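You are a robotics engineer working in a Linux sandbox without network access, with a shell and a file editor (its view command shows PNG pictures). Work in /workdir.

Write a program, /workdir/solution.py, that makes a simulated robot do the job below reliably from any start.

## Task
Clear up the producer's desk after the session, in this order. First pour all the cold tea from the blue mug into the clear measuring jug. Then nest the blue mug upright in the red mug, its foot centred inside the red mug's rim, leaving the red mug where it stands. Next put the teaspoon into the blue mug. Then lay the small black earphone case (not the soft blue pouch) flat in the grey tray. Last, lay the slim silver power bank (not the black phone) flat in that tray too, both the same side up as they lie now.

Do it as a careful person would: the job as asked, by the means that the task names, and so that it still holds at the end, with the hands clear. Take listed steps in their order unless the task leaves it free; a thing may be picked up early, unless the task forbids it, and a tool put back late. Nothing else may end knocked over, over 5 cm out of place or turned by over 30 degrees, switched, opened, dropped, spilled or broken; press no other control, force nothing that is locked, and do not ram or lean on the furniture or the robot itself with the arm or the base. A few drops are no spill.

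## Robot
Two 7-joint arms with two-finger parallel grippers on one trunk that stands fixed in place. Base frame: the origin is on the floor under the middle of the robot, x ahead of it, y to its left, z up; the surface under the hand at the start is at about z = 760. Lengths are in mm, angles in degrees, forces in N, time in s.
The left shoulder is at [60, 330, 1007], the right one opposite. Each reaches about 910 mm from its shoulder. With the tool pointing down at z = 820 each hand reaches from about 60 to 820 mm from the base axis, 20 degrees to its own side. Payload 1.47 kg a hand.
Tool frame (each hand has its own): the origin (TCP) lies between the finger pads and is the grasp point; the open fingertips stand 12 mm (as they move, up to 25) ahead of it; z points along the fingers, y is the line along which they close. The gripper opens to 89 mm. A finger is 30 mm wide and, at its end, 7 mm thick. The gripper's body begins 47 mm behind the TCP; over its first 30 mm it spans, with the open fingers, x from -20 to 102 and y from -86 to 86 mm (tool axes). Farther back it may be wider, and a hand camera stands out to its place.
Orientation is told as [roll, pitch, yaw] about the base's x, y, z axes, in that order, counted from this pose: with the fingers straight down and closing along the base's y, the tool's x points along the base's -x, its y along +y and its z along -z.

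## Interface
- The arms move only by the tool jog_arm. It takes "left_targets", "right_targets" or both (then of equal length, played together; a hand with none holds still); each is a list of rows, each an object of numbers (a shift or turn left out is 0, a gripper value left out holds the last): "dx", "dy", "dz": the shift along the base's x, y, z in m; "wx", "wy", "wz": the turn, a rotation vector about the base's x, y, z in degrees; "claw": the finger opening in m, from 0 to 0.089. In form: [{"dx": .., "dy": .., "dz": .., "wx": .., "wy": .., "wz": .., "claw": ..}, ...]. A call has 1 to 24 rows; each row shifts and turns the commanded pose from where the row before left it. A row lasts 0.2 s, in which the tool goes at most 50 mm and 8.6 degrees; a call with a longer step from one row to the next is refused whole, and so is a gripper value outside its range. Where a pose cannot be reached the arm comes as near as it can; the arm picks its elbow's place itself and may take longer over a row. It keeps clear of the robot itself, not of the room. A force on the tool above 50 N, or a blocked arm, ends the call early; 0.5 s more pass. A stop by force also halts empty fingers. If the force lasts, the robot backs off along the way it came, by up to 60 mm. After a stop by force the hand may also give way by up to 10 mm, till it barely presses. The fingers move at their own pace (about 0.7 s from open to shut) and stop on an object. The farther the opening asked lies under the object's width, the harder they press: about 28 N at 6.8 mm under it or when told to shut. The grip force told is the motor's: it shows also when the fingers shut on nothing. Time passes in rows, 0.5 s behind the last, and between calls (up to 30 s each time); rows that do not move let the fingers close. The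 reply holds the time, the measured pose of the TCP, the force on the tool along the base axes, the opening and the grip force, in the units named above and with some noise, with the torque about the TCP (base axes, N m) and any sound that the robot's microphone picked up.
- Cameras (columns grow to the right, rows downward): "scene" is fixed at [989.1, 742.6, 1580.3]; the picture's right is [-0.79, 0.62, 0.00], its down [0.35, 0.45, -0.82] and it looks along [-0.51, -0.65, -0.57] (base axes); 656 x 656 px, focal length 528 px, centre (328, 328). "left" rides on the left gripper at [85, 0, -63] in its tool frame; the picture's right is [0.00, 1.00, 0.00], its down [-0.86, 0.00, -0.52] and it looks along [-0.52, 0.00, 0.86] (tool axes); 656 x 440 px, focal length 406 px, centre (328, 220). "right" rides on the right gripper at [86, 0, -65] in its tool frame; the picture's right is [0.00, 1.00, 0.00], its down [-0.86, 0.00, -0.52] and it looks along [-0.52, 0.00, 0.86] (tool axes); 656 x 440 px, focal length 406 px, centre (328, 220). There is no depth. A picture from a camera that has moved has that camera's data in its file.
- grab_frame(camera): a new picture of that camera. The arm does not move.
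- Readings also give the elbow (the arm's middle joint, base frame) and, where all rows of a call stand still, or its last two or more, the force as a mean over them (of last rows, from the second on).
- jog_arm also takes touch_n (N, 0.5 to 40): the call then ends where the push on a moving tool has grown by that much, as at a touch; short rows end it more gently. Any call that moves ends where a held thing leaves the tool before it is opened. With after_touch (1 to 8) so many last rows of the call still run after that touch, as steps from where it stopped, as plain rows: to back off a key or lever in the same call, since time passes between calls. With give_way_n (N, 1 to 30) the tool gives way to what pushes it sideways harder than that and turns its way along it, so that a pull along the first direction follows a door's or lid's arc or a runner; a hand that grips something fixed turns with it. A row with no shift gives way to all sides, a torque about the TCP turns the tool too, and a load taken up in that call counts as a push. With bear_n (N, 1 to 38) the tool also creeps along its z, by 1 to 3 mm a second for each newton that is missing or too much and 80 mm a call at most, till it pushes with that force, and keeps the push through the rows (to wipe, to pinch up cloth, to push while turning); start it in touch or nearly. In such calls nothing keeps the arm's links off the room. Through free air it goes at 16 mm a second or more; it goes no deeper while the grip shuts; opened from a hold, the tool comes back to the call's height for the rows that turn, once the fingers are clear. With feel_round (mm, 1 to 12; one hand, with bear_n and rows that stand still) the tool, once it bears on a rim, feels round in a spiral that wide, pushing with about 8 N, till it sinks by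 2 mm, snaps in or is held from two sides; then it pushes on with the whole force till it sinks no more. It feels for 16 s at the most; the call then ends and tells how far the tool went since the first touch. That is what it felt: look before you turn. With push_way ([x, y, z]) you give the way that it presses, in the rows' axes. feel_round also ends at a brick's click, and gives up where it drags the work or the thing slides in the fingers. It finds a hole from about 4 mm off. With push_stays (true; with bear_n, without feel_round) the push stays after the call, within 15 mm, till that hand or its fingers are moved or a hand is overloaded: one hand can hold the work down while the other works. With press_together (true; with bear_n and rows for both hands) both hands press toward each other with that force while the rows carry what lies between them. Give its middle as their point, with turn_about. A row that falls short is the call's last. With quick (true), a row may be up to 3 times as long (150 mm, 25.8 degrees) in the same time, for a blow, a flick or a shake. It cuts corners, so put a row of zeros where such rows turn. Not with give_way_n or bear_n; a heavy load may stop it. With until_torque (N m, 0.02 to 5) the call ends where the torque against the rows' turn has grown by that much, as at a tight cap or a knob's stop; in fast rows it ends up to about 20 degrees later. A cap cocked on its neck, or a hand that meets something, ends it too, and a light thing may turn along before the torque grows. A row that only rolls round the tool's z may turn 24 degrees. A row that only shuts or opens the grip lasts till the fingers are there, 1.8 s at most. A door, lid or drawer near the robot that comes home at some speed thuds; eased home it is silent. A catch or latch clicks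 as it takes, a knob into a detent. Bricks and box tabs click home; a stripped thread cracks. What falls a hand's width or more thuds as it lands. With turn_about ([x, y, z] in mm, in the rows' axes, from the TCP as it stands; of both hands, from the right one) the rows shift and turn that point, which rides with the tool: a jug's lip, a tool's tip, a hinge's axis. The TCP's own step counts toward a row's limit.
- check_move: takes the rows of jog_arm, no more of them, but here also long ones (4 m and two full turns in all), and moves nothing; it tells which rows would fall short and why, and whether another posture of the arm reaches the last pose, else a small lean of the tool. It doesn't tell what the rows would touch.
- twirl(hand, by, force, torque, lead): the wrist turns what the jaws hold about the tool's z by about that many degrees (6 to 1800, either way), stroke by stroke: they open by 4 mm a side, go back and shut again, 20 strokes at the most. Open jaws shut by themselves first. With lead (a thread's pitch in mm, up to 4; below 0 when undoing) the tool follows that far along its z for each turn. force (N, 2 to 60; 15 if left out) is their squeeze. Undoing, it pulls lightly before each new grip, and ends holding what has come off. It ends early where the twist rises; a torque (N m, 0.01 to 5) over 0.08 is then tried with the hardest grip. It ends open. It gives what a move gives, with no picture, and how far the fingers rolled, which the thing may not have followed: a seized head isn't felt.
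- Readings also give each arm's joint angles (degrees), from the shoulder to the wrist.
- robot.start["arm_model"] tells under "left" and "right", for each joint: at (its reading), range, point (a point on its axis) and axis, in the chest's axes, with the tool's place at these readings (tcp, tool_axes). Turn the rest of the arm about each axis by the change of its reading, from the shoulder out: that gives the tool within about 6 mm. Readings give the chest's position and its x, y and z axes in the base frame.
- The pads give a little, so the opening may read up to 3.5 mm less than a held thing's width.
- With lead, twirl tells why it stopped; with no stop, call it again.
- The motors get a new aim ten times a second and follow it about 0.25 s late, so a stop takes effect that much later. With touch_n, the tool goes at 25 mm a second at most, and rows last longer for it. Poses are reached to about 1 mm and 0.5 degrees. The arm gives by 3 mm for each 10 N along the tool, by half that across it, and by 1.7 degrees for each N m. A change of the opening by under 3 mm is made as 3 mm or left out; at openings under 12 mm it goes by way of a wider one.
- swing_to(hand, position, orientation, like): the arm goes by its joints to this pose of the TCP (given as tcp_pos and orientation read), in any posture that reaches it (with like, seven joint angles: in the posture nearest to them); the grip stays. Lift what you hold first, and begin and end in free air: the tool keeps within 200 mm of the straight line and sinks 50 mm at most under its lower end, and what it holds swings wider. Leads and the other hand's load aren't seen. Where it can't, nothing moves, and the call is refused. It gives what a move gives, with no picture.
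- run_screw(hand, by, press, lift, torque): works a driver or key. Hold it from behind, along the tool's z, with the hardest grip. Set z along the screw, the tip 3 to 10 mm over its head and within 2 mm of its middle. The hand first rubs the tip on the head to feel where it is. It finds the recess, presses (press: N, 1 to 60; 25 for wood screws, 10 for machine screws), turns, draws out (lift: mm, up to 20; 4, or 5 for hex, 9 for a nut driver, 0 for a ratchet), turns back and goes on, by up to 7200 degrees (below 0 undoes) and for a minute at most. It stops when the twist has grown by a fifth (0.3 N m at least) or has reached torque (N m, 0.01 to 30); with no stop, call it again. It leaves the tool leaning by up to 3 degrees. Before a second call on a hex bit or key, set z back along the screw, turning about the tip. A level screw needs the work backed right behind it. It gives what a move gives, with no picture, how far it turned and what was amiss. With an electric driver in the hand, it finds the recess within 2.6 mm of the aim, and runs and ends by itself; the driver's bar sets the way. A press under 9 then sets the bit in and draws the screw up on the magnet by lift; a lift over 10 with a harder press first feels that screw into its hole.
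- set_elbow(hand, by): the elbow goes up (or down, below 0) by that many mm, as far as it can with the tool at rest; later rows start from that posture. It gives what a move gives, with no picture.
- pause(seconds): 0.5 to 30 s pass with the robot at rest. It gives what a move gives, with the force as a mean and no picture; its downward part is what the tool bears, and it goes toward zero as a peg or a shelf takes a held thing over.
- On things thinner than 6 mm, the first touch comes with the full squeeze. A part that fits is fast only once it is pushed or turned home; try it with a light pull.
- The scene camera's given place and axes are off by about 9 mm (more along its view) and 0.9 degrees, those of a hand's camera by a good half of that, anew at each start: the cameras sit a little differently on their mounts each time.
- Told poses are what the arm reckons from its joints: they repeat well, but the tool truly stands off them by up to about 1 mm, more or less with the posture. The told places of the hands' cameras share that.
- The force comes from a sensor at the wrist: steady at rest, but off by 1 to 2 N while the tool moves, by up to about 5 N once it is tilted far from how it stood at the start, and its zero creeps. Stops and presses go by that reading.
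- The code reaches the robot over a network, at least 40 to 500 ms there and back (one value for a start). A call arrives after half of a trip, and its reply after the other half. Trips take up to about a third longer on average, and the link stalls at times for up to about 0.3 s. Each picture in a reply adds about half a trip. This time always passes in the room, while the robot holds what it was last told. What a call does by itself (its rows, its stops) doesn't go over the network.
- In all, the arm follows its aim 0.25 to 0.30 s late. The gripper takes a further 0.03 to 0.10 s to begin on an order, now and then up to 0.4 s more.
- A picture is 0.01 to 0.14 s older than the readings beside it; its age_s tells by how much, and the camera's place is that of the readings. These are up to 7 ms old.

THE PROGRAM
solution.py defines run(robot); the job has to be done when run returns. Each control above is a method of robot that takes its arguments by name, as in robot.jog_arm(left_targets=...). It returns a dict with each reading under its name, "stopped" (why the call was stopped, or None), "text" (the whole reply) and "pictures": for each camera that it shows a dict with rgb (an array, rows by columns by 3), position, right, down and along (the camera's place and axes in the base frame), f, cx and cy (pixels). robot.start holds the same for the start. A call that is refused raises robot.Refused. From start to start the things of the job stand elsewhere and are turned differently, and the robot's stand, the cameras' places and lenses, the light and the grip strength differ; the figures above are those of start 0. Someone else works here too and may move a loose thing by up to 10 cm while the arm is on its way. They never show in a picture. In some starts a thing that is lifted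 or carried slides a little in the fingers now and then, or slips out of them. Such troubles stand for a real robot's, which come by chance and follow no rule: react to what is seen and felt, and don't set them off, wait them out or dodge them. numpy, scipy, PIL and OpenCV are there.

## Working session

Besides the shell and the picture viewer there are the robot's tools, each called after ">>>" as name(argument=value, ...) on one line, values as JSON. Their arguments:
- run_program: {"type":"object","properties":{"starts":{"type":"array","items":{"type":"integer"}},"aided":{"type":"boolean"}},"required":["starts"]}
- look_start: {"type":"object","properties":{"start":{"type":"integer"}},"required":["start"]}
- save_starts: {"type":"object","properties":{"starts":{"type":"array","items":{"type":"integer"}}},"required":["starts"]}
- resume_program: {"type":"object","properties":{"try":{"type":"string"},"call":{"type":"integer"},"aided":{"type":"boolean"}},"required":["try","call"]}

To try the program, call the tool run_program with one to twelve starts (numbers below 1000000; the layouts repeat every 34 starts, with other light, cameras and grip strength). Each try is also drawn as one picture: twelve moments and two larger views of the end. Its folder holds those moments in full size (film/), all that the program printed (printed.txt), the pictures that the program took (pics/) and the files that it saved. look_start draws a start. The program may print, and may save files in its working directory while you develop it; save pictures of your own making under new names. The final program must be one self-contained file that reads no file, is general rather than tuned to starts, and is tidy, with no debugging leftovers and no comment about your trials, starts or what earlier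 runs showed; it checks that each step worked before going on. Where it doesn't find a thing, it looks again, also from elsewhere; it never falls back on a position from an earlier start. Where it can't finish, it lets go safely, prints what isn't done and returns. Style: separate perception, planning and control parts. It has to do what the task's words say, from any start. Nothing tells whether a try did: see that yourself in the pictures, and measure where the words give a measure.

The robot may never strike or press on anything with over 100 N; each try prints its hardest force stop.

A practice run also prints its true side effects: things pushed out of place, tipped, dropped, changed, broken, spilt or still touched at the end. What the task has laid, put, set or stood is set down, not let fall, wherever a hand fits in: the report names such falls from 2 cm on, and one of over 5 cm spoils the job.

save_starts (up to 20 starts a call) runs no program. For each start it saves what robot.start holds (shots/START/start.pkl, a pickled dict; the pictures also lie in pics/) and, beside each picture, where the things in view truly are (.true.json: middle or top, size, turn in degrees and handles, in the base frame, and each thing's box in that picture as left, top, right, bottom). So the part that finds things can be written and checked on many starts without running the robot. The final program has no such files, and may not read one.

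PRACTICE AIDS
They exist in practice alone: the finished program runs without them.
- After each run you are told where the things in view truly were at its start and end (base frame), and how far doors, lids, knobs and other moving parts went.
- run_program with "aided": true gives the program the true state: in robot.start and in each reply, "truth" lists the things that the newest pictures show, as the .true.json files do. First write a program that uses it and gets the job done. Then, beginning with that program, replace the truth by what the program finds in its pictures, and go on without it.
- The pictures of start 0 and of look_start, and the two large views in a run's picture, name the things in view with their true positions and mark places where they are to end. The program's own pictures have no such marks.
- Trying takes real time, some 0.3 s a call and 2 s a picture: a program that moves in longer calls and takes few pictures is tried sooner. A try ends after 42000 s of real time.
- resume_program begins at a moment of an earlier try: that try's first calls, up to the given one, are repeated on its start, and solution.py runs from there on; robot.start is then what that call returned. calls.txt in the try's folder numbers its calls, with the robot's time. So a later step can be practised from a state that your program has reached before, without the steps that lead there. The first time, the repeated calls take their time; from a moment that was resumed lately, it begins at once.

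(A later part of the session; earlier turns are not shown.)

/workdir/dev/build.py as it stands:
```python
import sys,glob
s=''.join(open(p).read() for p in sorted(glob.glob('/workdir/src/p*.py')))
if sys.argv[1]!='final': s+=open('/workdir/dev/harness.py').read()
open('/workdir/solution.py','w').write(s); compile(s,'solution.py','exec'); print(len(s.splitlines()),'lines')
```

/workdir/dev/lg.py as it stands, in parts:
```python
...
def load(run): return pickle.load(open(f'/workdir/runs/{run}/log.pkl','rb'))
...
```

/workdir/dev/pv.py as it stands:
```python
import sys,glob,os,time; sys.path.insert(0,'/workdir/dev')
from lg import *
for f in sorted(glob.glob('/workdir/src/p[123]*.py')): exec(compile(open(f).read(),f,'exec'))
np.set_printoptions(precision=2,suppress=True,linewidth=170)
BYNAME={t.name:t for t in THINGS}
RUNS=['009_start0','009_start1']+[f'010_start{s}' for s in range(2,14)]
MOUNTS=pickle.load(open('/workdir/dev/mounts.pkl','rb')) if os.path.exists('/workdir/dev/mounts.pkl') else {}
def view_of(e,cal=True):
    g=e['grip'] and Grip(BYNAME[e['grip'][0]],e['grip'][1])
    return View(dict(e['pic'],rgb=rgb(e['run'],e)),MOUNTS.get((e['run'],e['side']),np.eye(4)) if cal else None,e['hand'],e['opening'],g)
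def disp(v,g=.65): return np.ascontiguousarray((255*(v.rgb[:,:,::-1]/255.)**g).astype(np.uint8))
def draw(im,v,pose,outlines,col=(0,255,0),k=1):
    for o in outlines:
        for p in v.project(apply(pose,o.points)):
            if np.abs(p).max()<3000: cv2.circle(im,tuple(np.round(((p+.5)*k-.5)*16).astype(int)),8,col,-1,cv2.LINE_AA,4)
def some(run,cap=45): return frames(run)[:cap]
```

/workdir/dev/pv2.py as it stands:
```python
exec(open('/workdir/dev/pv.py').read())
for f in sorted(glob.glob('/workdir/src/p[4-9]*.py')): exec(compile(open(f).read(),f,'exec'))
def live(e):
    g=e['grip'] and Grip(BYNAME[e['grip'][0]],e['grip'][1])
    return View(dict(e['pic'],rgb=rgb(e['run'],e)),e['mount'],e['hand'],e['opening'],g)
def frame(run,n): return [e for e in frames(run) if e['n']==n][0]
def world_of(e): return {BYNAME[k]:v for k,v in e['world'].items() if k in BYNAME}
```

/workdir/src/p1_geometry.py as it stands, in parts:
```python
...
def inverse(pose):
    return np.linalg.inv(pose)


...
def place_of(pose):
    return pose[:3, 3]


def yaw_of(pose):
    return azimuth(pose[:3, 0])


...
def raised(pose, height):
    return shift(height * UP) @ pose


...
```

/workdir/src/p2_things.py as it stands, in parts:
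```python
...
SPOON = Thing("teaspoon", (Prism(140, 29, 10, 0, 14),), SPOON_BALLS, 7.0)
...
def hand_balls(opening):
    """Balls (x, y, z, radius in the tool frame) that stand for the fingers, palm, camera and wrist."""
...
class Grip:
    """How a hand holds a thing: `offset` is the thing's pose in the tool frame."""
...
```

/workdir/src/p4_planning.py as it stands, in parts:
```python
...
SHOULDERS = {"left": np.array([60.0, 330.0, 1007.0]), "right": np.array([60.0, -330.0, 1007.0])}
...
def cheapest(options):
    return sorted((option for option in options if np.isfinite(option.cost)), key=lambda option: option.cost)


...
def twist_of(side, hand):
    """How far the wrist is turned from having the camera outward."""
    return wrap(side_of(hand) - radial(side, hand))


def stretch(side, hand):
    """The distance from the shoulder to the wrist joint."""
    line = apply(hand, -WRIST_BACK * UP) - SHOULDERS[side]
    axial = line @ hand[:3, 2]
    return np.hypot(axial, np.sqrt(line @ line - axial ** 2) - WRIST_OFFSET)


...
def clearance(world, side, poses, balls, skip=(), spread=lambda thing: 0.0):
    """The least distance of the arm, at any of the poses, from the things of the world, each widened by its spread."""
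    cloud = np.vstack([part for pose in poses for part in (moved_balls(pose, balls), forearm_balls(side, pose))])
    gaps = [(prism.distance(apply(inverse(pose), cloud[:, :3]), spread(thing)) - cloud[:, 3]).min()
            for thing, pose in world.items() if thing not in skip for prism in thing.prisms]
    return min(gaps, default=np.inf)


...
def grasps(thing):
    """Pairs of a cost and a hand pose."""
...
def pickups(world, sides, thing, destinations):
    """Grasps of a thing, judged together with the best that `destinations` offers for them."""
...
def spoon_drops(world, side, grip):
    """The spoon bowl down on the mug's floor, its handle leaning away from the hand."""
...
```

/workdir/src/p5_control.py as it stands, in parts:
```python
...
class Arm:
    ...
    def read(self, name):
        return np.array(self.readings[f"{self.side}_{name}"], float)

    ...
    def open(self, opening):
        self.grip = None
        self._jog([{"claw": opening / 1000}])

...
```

>>> run_program(starts=[35,39,40,41,42,43,44,45,46,47], aided=true)

```text
start 35: the program ran to its end; ended at 585 s after 400 calls; force stops 0; side effects: none; picture: runs/023_start35/film.png
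truly, at the start (base frame, mm): mug middle [403.0, -448.0, 807.0], turned 119.0 degrees; measuring jug middle [649.0, -563.0, 832.0], turned 141.0 degrees; mug middle [775.0, -160.0, 807.0], turned -83.0 degrees; teaspoon middle [483.0, -230.0, 767.0], turned 173.0 degrees; earphone case middle [415.0, 358.0, 809.0], turned -87.0 degrees; drive tray top [480.0, -20.0, 763.0], turned -90.0 degrees; slim power bank middle [777.0, 34.0, 766.0], turned 93.0 degrees
truly, at the end (base frame, mm): mug middle [759.0, -153.0, 899.0], turned -140.0 degrees; measuring jug middle [649.0, -563.0, 832.0], turned 141.0 degrees; mug middle [776.0, -159.0, 807.0], turned -82.0 degrees; teaspoon middle [786.0, -141.0, 918.0], turned -176.0 degrees; earphone case middle [480.0, -81.0, 779.0], turned -180.0 degrees; drive tray top [480.0, -20.0, 763.0], turned -90.0 degrees; slim power bank middle [480.0, 24.0, 770.0], turned 0.0 degrees; soft pouch middle [487.0, 476.0, 809.0]; padded laptop sleeve middle [465.0, 447.0, 777.0], turned -89.0 degrees; right light bar middle [912.0, -542.0, 1091.0], turned -90.0 degrees
truly, parts that move: right light bar power key slides from 0 (shut) to 3 (open) mm: -0 at the start, -0 to -0 on the way, -0 at the end; microphone preamp gain knob turns from 0 (shut) to 270 (open) degrees: -0 at the start, -0 to -0 on the way, -0 at the end; microphone preamp low cut selector turns from 0 (shut) to 120 (open) degrees: -0 at the start, -0 to -0 on the way, -0 at the end; headphone amplifier singer level knob turns from 0 (shut) to 270 (open) degrees: -0 at the start, -0 to -0 on the way, -0 at the end; microphone preamp pad switch turns from -7 (shut) to 7 (open) degrees: -7 at the start, -7 to -7 on the way, -7 at the end; microphone preamp phantom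 power switch turns from -7 (shut) to 7 (open) degrees: -7 at the start, -7 to -7 on the way, -7 at the end; headphone amplifier guest level knob turns from 0 (shut) to 270 (open) degrees: -0 at the start, -0 to -0 on the way, -0 at the end; headphone amplifier drums level knob turns from 0 (shut) to 270 (open) degrees: -0 at the start, -0 to -0 on the way, -0 at the end
  lean held 2.2 true 3 195
  lean held 2.0 true 3 202
  lean held 2.1 true 3 223
  lean held 1.8 true 3 230
  TRUTH moved red mug [ 774. -143.  760.] -> [ 773. -140.  760.] tilt 0 call 245 jog_arm
The desk is cleared.
  steps [73, 282, 319, 349, 390, 400] tilts [1, 0, 0, 0] short None cpu 60

start 39: the program ran to its end; ended at 508 s after 323 calls; force stops 0; side effects: none; picture: runs/023_start39/film.png
truly, at the start (base frame, mm): mug middle [517.0, -364.0, 807.0], turned 126.0 degrees; measuring jug middle [722.0, -301.0, 832.0], turned 62.0 degrees; mug middle [526.0, -156.0, 807.0], turned -71.0 degrees; teaspoon middle [387.0, -159.0, 767.0], turned 42.0 degrees; earphone case middle [429.0, 469.0, 809.0], turned -9.0 degrees; drive tray top [480.0, 80.0, 763.0], turned -90.0 degrees; slim power bank middle [713.0, -53.0, 766.0], turned -148.0 degrees; drive tray middle [480.0, 80.0, 772.0], turned -90.0 degrees
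truly, at the end (base frame, mm): mug middle [517.0, -157.0, 899.0], turned -99.0 degrees; measuring jug middle [722.0, -301.0, 832.0], turned 62.0 degrees; mug middle [526.0, -156.0, 807.0], turned -71.0 degrees; teaspoon middle [537.0, -142.0, 920.0], turned 168.0 degrees; earphone case middle [481.0, 21.0, 779.0], turned 180.0 degrees; drive tray top [480.0, 80.0, 763.0], turned -90.0 degrees; slim power bank middle [481.0, 125.0, 770.0], turned -179.0 degrees; right light bar middle [912.0, -442.0, 1091.0], turned -90.0 degrees; soft pouch middle [487.0, 576.0, 809.0]; mobile phone middle [475.0, 269.0, 764.0], turned -93.0 degrees; right light bar power key middle [894.0, -442.0, 960.0], slid to -0.0 (shut 0.0, open 3.0); padded laptop sleeve middle [465.0, 547.0, 777.0], turned -89.0 degrees
truly, parts that move: right light bar power key slides from 0 (shut) to 3 (open) mm: -0 at the start, -0 to -0 on the way, -0 at the end; headphone amplifier singer level knob turns from 0 (shut) to 270 (open) degrees: -0 at the start, -0 to -0 on the way, -0 at the end; headphone amplifier drums level knob turns from 0 (shut) to 270 (open) degrees: -0 at the start, -0 to -0 on the way, -0 at the end; headphone amplifier guest level knob turns from 0 (shut) to 270 (open) degrees: -0 at the start, -0 to -0 on the way, -0 at the end; microphone preamp gain knob turns from 0 (shut) to 270 (open) degrees: -0 at the start, -0 to -0 on the way, -0 at the end; microphone preamp low cut selector turns from 0 (shut) to 120 (open) degrees: -0 at the start, -0 to -0 on the way, -0 at the end; microphone preamp pad switch turns from -7 (shut) to 7 (open) degrees: -7 at the start, -7 to -7 on the way, -7 at the end; wide screen power key slides from 0 (shut) to 3 (open) mm: -0 at the start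, -0 to -0 on the way, -0 at the end
  stop 98 stopped in row 5 (right hand): the held thing left the tool; the commanded pose is now the measured one
Setback: the blue mug left the fingers
The desk is cleared.
  steps [72, 199, 236, 276, 316, 323] tilts [1, 0, 0, 0] short None cpu 54

start 40: the program ran to its end; ended at 436 s after 289 calls; force stops 0; side effects: none; picture: runs/023_start40/film.png
truly, at the start (base frame, mm): mug middle [373.0, -307.0, 807.0], turned -136.0 degrees; measuring jug middle [576.0, -391.0, 832.0], turned -77.0 degrees; mug middle [572.0, -92.0, 807.0], turned 168.0 degrees; teaspoon middle [382.0, -183.0, 767.0], turned -155.0 degrees; earphone case middle [387.0, 454.0, 809.0], turned -152.0 degrees; drive tray top [430.0, 80.0, 763.0], turned -90.0 degrees; slim power bank middle [571.0, 62.0, 766.0], turned 121.0 degrees
truly, at the end (base frame, mm): mug middle [607.0, -102.0, 899.0], turned -17.0 degrees; measuring jug middle [576.0, -391.0, 832.0], turned -78.0 degrees; mug middle [573.0, -92.0, 807.0], turned 168.0 degrees; teaspoon middle [609.0, -91.0, 921.0], turned -168.0 degrees; earphone case middle [429.0, 19.0, 779.0], turned 180.0 degrees; drive tray top [430.0, 79.0, 763.0], turned -90.0 degrees; slim power bank middle [431.0, 126.0, 770.0], turned 180.0 degrees; right light bar middle [862.0, -442.0, 1091.0], turned -90.0 degrees; soft pouch middle [437.0, 576.0, 809.0]; microphone preamp gain knob middle [801.0, -470.0, 875.0], turned to -0.0 degrees (shut 0.0, open 270.0); mobile phone middle [425.0, 269.0, 764.0], turned -93.0 degrees; microphone preamp low cut selector middle [786.0, -528.0, 875.0], turned to -0.0 degrees (shut 0.0, open 120.0); padded laptop sleeve middle [415.0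, 547.0, 777.0], turned -89.0 degrees
truly, parts that move: microphone preamp gain knob turns from 0 (shut) to 270 (open) degrees: -0 at the start, -0 to -0 on the way, -0 at the end; microphone preamp low cut selector turns from 0 (shut) to 120 (open) degrees: -0 at the start, -0 to -0 on the way, -0 at the end; microphone preamp pad switch turns from -7 (shut) to 7 (open) degrees: -7 at the start, -7 to -7 on the way, -7 at the end; headphone amplifier singer level knob turns from 0 (shut) to 270 (open) degrees: -0 at the start, -0 to -0 on the way, -0 at the end; headphone amplifier drums level knob turns from 0 (shut) to 270 (open) degrees: -0 at the start, -0 to -0 on the way, -0 at the end; headphone amplifier guest level knob turns from 0 (shut) to 270 (open) degrees: -0 at the start, -0 to -0 on the way, -0 at the end; right light bar power key slides from 0 (shut) to 3 (open) mm: -0 at the start, -0 to -0 on the way, -0 at the end; wide screen power key slides from 0 (shut) to 3 (open) mm: -0 at the start, -0 to -0 on the way, -0 at the end
  stock {'blue mug': None} 35
The desk is cleared.
  steps [77, 167, 210, 244, 279, 289] tilts [1, 0, 0, 0] short None cpu 54

start 41: the program ran to its end; ended at 521 s after 346 calls; force stops 0; side effects: none; picture: runs/023_start41/film.png
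truly, at the start (base frame, mm): mug middle [511.0, -413.0, 807.0], turned -89.0 degrees; measuring jug middle [671.0, -358.0, 832.0], turned -113.0 degrees; mug middle [718.0, -86.0, 807.0], turned -58.0 degrees; teaspoon middle [461.0, -103.0, 767.0], turned 170.0 degrees; earphone case middle [407.0, 458.0, 809.0], turned -45.0 degrees; drive tray top [530.0, 80.0, 763.0], turned -90.0 degrees; slim power bank middle [680.0, 63.0, 766.0], turned 170.0 degrees
truly, at the end (base frame, mm): mug middle [697.0, -84.0, 899.0], turned -133.0 degrees; measuring jug middle [671.0, -358.0, 832.0], turned -113.0 degrees; mug middle [718.0, -86.0, 807.0], turned -58.0 degrees; teaspoon middle [723.0, -55.0, 922.0], turned -128.0 degrees; earphone case middle [533.0, 21.0, 779.0], turned 180.0 degrees; drive tray top [530.0, 80.0, 763.0], turned -90.0 degrees; slim power bank middle [533.0, 135.0, 770.0], turned 180.0 degrees; soft pouch middle [537.0, 576.0, 809.0]; mobile phone middle [525.0, 269.0, 764.0], turned -93.0 degrees
truly, parts that move: microphone preamp gain knob turns from 0 (shut) to 270 (open) degrees: -0 at the start, -0 to -0 on the way, -0 at the end; microphone preamp low cut selector turns from 0 (shut) to 120 (open) degrees: -0 at the start, -0 to -0 on the way, -0 at the end; microphone preamp pad switch turns from -7 (shut) to 7 (open) degrees: -7 at the start, -7 to -7 on the way, -7 at the end; headphone amplifier singer level knob turns from 0 (shut) to 270 (open) degrees: -0 at the start, -0 to -0 on the way, -0 at the end; headphone amplifier drums level knob turns from 0 (shut) to 270 (open) degrees: -0 at the start, -0 to -0 on the way, -0 at the end; headphone amplifier guest level knob turns from 0 (shut) to 270 (open) degrees: -0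 at the start, -0 to -0 on the way, -0 at the end
Setback: the blue mug has slid in the fingers
  stop 128 stopped in row 5 (right hand): the held thing left the tool; the commanded pose is now the measured one
Setback: the blue mug left the fingers
The desk is cleared.
  steps [69, 225, 260, 300, 335, 346] tilts [0, 0, 0, 0] short None cpu 59

start 42: the program ran to its end; ended at 357 s after 220 calls; force stops 0; side effects: none; picture: runs/023_start42/film.png
truly, at the start (base frame, mm): mug middle [497.0, -487.0, 807.0], turned -5.0 degrees; measuring jug middle [567.0, -319.0, 832.0], turned 176.0 degrees; mug middle [730.0, -306.0, 807.0], turned -79.0 degrees; teaspoon middle [378.0, -305.0, 767.0], turned -124.0 degrees; earphone case middle [353.0, 419.0, 809.0], turned -94.0 degrees; drive tray top [480.0, -20.0, 763.0], turned -90.0 degrees; slim power bank middle [737.0, -95.0, 766.0], turned 110.0 degrees; drive tray middle [480.0, -20.0, 772.0], turned -90.0 degrees; mobile phone middle [475.0, 169.0, 764.0], turned -93.0 degrees
truly, at the end (base frame, mm): mug middle [740.0, -300.0, 899.0], turned -41.0 degrees; measuring jug middle [567.0, -319.0, 832.0], turned 176.0 degrees; mug middle [730.0, -306.0, 807.0], turned -79.0 degrees; teaspoon middle [417.0, -345.0, 767.0], turned -125.0 degrees; earphone case middle [353.0, 419.0, 809.0], turned -94.0 degrees; drive tray top [480.0, -20.0, 763.0], turned -90.0 degrees; slim power bank middle [737.0, -95.0, 766.0], turned 110.0 degrees; soft pouch middle [487.0, 476.0, 809.0]; padded laptop sleeve middle [465.0, 447.0, 777.0], turned -89.0 degrees; right light bar middle [912.0, -542.0, 1091.0], turned -90.0 degrees
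truly, parts that move: microphone preamp gain knob turns from 0 (shut) to 270 (open) degrees: -0 at the start, -0 to -0 on the way, -0 at the end; microphone preamp low cut selector turns from 0 (shut) to 120 (open) degrees: -0 at the start, -0 to -0 on the way, -0 at the end; headphone amplifier singer level knob turns from 0 (shut) to 270 (open) degrees: -0 at the start, -0 to -0 on the way, -0 at the end; microphone preamp pad switch turns from -7 (shut) to 7 (open) degrees: -7 at the start, -7 to -7 on the way, -7 at the end; right light bar power key slides from 0 (shut) to 3 (open) mm: -0 at the start, -0 to -0 on the way, -0 at the end
  TRUTH moved teaspoon [ 378. -305.  760.] -> [ 399. -326.  760.] tilt 22 call 155 jog_arm
  TRUTH moved teaspoon [ 399. -326.  760.] -> [ 417. -345.  760.] tilt 0 call 156 pause
  miss teaspoon 157 hover_over
Setback: the teaspoon is not where it was expected
Setback: no way is in reach
Setback: no way is in reach
Setback: no way is in reach
Setback: no way is in reach
Setback: no way is in reach
Not done: putting the teaspoon into the blue mug; laying the earphone case in the tray; laying the power bank in the tray; seeing that all still holds
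  steps [73, 143, 220] tilts [0, 0, 0, 0] short None cpu 56

start 43: the program ran to its end; ended at 437 s after 284 calls; force stops 0; side effects: none; picture: runs/023_start43/film.png
truly, at the start (base frame, mm): mug middle [556.0, -265.0, 807.0], turned -98.0 degrees; measuring jug middle [725.0, -523.0, 832.0], turned -94.0 degrees; mug middle [729.0, -285.0, 807.0], turned -97.0 degrees; teaspoon middle [452.0, -313.0, 767.0], turned 109.0 degrees; earphone case middle [396.0, 414.0, 809.0], turned -172.0 degrees; drive tray top [530.0, 30.0, 763.0], turned -90.0 degrees; slim power bank middle [681.0, 43.0, 766.0], turned 82.0 degrees; drive tray middle [530.0, 30.0, 772.0], turned -90.0 degrees
truly, at the end (base frame, mm): mug middle [746.0, -278.0, 899.0], turned -37.0 degrees; measuring jug middle [725.0, -523.0, 832.0], turned -94.0 degrees; mug middle [729.0, -285.0, 807.0], turned -97.0 degrees; teaspoon middle [751.0, -268.0, 921.0], turned 174.0 degrees; earphone case middle [532.0, -31.0, 779.0], turned 0.0 degrees; drive tray top [530.0, 30.0, 763.0], turned -90.0 degrees; slim power bank middle [532.0, 76.0, 770.0], turned 0.0 degrees; soft pouch middle [537.0, 526.0, 809.0]; padded laptop sleeve middle [515.0, 497.0, 777.0], turned -89.0 degrees
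truly, parts that move: microphone preamp gain knob turns from 0 (shut) to 270 (open) degrees: -0 at the start, -0 to -0 on the way, -0 at the end; headphone amplifier singer level knob turns from 0 (shut) to 270 (open) degrees: -0 at the start, -0 to -0 on the way, -0 at the end; microphone preamp low cut selector turns from 0 (shut) to 120 (open) degrees: -0 at the start, -0 to -0 on the way, -0 at the end; microphone preamp pad switch turns from -7 (shut) to 7 (open) degrees: -7 at the start, -7 to -7 on the way, -7 at the end; headphone amplifier drums level knob turns from 0 (shut) to 270 (open) degrees: -0 at the start, -0 to -0 on the way, -0 at the end; headphone amplifier guest level knob turns from 0 (shut) to 270 (open) degrees: -0 at the start, -0 to -0 on the way, -0 at the end; left light bar power key slides from 0 (shut) to 3 (open) mm: -0 at the start, -0 to -0 on the way, -0 at the end
The desk is cleared.
  steps [73, 151, 196, 236, 275, 284] tilts [1, 0, 0, 0] short None cpu 53

start 44: the program ran to its end; ended at 441 s after 287 calls; force stops 0; side effects: none; picture: runs/023_start44/film.png
truly, at the start (base frame, mm): mug middle [445.0, -504.0, 807.0], turned -54.0 degrees; measuring jug middle [668.0, -370.0, 832.0], turned 138.0 degrees; mug middle [620.0, -141.0, 807.0], turned 139.0 degrees; teaspoon middle [343.0, -266.0, 767.0], turned 178.0 degrees; earphone case middle [329.0, 369.0, 809.0], turned 103.0 degrees; drive tray top [430.0, -20.0, 763.0], turned -90.0 degrees; slim power bank middle [645.0, -32.0, 766.0], turned -96.0 degrees
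truly, at the end (base frame, mm): mug middle [650.0, -146.0, 899.0], turned 24.0 degrees; measuring jug middle [668.0, -370.0, 832.0], turned 138.0 degrees; mug middle [620.0, -141.0, 807.0], turned 139.0 degrees; teaspoon middle [653.0, -152.0, 921.0], turned -175.0 degrees; earphone case middle [431.0, -82.0, 779.0], turned 0.0 degrees; drive tray top [430.0, -20.0, 763.0], turned -90.0 degrees; slim power bank middle [431.0, 23.0, 770.0], turned 0.0 degrees; soft pouch middle [437.0, 476.0, 809.0]; right light bar middle [862.0, -542.0, 1091.0], turned -90.0 degrees; padded laptop sleeve middle [415.0, 447.0, 777.0], turned -89.0 degrees
truly, parts that move: left light bar power key slides from 0 (shut) to 3 (open) mm: -0 at the start, -0 to -0 on the way, -0 at the end; microphone preamp low cut selector turns from 0 (shut) to 120 (open) degrees: -0 at the start, -0 to -0 on the way, -0 at the end; headphone amplifier singer level knob turns from 0 (shut) to 270 (open) degrees: -0 at the start, -0 to -0 on the way, -0 at the end; microphone preamp pad switch turns from -7 (shut) to 7 (open) degrees: -7 at the start, -7 to -7 on the way, -7 at the end; headphone amplifier drums level knob turns from 0 (shut) to 270 (open) degrees: -0 at the start, -0 to -0 on the way, -0 at the end; right light bar power key slides from 0 (shut) to 3 (open) mm: -0 at the start, -0 to -0 on the way, -0 at the end; microphone preamp gain knob turns from 0 (shut) to 270 (open) degrees: -0 at the start, -0 to -0 on the way, -0 at the end
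  stock {'blue mug': None} 35
The desk is cleared.
  steps [76, 171, 207, 238, 280, 287] tilts [0, 0, 0, 0] short None cpu 55

start 45: the program ran to its end; ended at 498 s after 308 calls; force stops 0; side effects: none; picture: runs/023_start45/film.png
truly, at the start (base frame, mm): mug middle [412.0, -383.0, 807.0], turned 99.0 degrees; measuring jug middle [680.0, -435.0, 832.0], turned -74.0 degrees; mug middle [609.0, -98.0, 807.0], turned -11.0 degrees; teaspoon middle [335.0, -77.0, 767.0], turned 177.0 degrees; earphone case middle [393.0, 456.0, 809.0], turned -139.0 degrees; drive tray top [430.0, 80.0, 763.0], turned -90.0 degrees; slim power bank middle [750.0, 99.0, 766.0], turned -179.0 degrees; drive tray middle [430.0, 80.0, 772.0], turned -90.0 degrees; mobile phone middle [425.0, 269.0, 764.0], turned -93.0 degrees; laptop lead plug middle [644.0, 158.0, 763.0], turned -100.0 degrees
truly, at the end (base frame, mm): mug middle [599.0, -78.0, 899.0], turned 65.0 degrees; measuring jug middle [680.0, -435.0, 832.0], turned -74.0 degrees; mug middle [609.0, -98.0, 807.0], turned -11.0 degrees; teaspoon middle [607.0, -83.0, 921.0], turned -146.0 degrees; earphone case middle [430.0, 18.0, 779.0], turned -179.0 degrees; drive tray top [430.0, 80.0, 763.0], turned -90.0 degrees; slim power bank middle [430.0, 125.0, 770.0], turned 179.0 degrees; right light bar middle [862.0, -442.0, 1091.0], turned -90.0 degrees; right light bar power key middle [844.0, -442.0, 960.0], slid to -0.0 (shut 0.0, open 3.0); soft pouch middle [437.0, 576.0, 809.0]; microphone preamp gain knob middle [801.0, -471.0, 875.0], turned to -0.0 degrees (shut 0.0, open 270.0); mobile phone middle [425.0, 269.0, 764.0], turned -93.0 degrees; microphone preamp low cut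 selector middle [786.0, -529.0, 875.0], turned to -0.0 degrees (shut 0.0, open 120.0); padded laptop sleeve middle [415.0, 547.0, 777.0], turned -89.0 degrees
truly, parts that move: right light bar power key slides from 0 (shut) to 3 (open) mm: -0 at the start, -0 to -0 on the way, -0 at the end; microphone preamp gain knob turns from 0 (shut) to 270 (open) degrees: -0 at the start, -0 to -0 on the way, -0 at the end; microphone preamp low cut selector turns from 0 (shut) to 120 (open) degrees: -0 at the start, -0 to -0 on the way, -0 at the end; microphone preamp pad switch turns from -7 (shut) to 7 (open) degrees: -7 at the start, -7 to -7 on the way, -7 at the end; headphone amplifier singer level knob turns from 0 (shut) to 270 (open) degrees: -0 at the start, -0 to -0 on the way, -0 at the end; headphone amplifier drums level knob turns from 0 (shut) to 270 (open) degrees: -0 at the start, -0 to -0 on the way, -0 at the end; headphone amplifier guest level knob turns from 0 (shut) to 270 (open) degrees: -0 at the start, -0 to -0 on the way, -0 at the end; wide screen power key slides from 0 (shut) to 3 (open) mm: -0 at the start, -0 to -0 on the way, -0 at the end
  stock {'blue mug': None} 37
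The desk is cleared.
  steps [117, 193, 231, 267, 301, 308] tilts [1, 0, 0, 0] short None cpu 44

start 46: the program ran to its end; ended at 523 s after 284 calls; force stops 0; side effects: none; picture: runs/023_start46/film.png
truly, at the start (base frame, mm): mug middle [418.0, -295.0, 807.0], turned 123.0 degrees; measuring jug middle [740.0, -444.0, 832.0], turned 7.0 degrees; mug middle [618.0, -109.0, 807.0], turned -108.0 degrees; teaspoon middle [380.0, -133.0, 767.0], turned 25.0 degrees; earphone case middle [444.0, 458.0, 809.0], turned -150.0 degrees; drive tray top [480.0, 80.0, 763.0], turned -90.0 degrees; slim power bank middle [693.0, 52.0, 766.0], turned 146.0 degrees; drive tray middle [480.0, 80.0, 772.0], turned -90.0 degrees
truly, at the end (base frame, mm): mug middle [607.0, -100.0, 898.0], turned -155.0 degrees; measuring jug middle [740.0, -444.0, 832.0], turned 7.0 degrees; mug middle [618.0, -109.0, 807.0], turned -108.0 degrees; teaspoon middle [638.0, -105.0, 921.0], turned 132.0 degrees; earphone case middle [480.0, 18.0, 779.0], turned 180.0 degrees; drive tray top [480.0, 80.0, 763.0], turned -90.0 degrees; slim power bank middle [480.0, 126.0, 770.0], turned -179.0 degrees; right light bar middle [912.0, -442.0, 1091.0], turned -90.0 degrees; soft pouch middle [487.0, 576.0, 809.0]; mobile phone middle [475.0, 269.0, 764.0], turned -93.0 degrees; padded laptop sleeve middle [465.0, 547.0, 777.0], turned -89.0 degrees
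truly, parts that move: headphone amplifier drums level knob turns from 0 (shut) to 270 (open) degrees: -0 at the start, -0 to -0 on the way, -0 at the end; headphone amplifier guest level knob turns from 0 (shut) to 270 (open) degrees: -0 at the start, -0 to -0 on the way, -0 at the end; microphone preamp gain knob turns from 0 (shut) to 270 (open) degrees: -0 at the start, -0 to -0 on the way, -0 at the end; microphone preamp low cut selector turns from 0 (shut) to 120 (open) degrees: -0 at the start, -0 to -0 on the way, -0 at the end; microphone preamp pad switch turns from -7 (shut) to 7 (open) degrees: -7 at the start, -7 to -7 on the way, -7 at the end; headphone amplifier singer level knob turns from 0 (shut) to 270 (open) degrees: -0 at the start, -0 to -0 on the way, -0 at the end; wide screen power key slides from 0 (shut) to 3 (open) mm: -0 at the start, -0 to -0 on the way, -0 at the end; right light bar power key slides from 0 (shut) to 3 (open) mm: -0 at the start, -0 to -0 on the way, -0 at the end
  lean nested 1.9 true 2 156
The desk is cleared.
  steps [69, 156, 198, 235, 274, 284] tilts [2, 0, 0, 0] short None cpu 53

start 47: the program ran to its end; ended at 476 s after 271 calls; force stops 0; side effects: none; picture: runs/023_start47/film.png
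truly, at the start (base frame, mm): mug middle [438.0, -383.0, 807.0], turned 150.0 degrees; measuring jug middle [762.0, -568.0, 832.0], turned 77.0 degrees; mug middle [652.0, -255.0, 807.0], turned 139.0 degrees; teaspoon middle [450.0, -250.0, 767.0], turned 0.0 degrees; earphone case middle [342.0, 483.0, 809.0], turned -9.0 degrees; drive tray top [480.0, -70.0, 763.0], turned -90.0 degrees; slim power bank middle [721.0, -88.0, 766.0], turned -77.0 degrees; mobile phone middle [475.0, 119.0, 764.0], turned -93.0 degrees; drive tray middle [480.0, -70.0, 772.0], turned -90.0 degrees
truly, at the end (base frame, mm): mug middle [652.0, -278.0, 898.0], turned -142.0 degrees; measuring jug middle [762.0, -568.0, 832.0], turned 77.0 degrees; mug middle [652.0, -255.0, 807.0], turned 139.0 degrees; teaspoon middle [685.0, -269.0, 922.0], turned 175.0 degrees; earphone case middle [480.0, -20.0, 779.0], turned 180.0 degrees; drive tray top [480.0, -70.0, 763.0], turned -90.0 degrees; slim power bank middle [481.0, -128.0, 770.0], turned 0.0 degrees; soft pouch middle [487.0, 426.0, 809.0]; padded laptop sleeve middle [465.0, 397.0, 777.0], turned -89.0 degrees
truly, parts that move: left light bar power key slides from 0 (shut) to 3 (open) mm: -0 at the start, -0 to -0 on the way, -0 at the end; microphone preamp gain knob turns from 0 (shut) to 270 (open) degrees: -0 at the start, -0 to -0 on the way, -0 at the end; headphone amplifier singer level knob turns from 0 (shut) to 270 (open) degrees: -0 at the start, -0 to -0 on the way, -0 at the end; headphone amplifier drums level knob turns from 0 (shut) to 270 (open) degrees: -0 at the start, -0 to -0 on the way, -0 at the end; headphone amplifier guest level knob turns from 0 (shut) to 270 (open) degrees: -0 at the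 start, -0 to -0 on the way, -0 at the end; microphone preamp low cut selector turns from 0 (shut) to 120 (open) degrees: -0 at the start, -0 to -0 on the way, -0 at the end; microphone preamp pad switch turns from -7 (shut) to 7 (open) degrees: -7 at the start, -7 to -7 on the way, -7 at the end
  off power bank 8.0 merit 0.77 79 locate
The desk is cleared.
  steps [75, 148, 187, 222, 263, 271] tilts [1, 0, 0, 0] short None cpu 50
```

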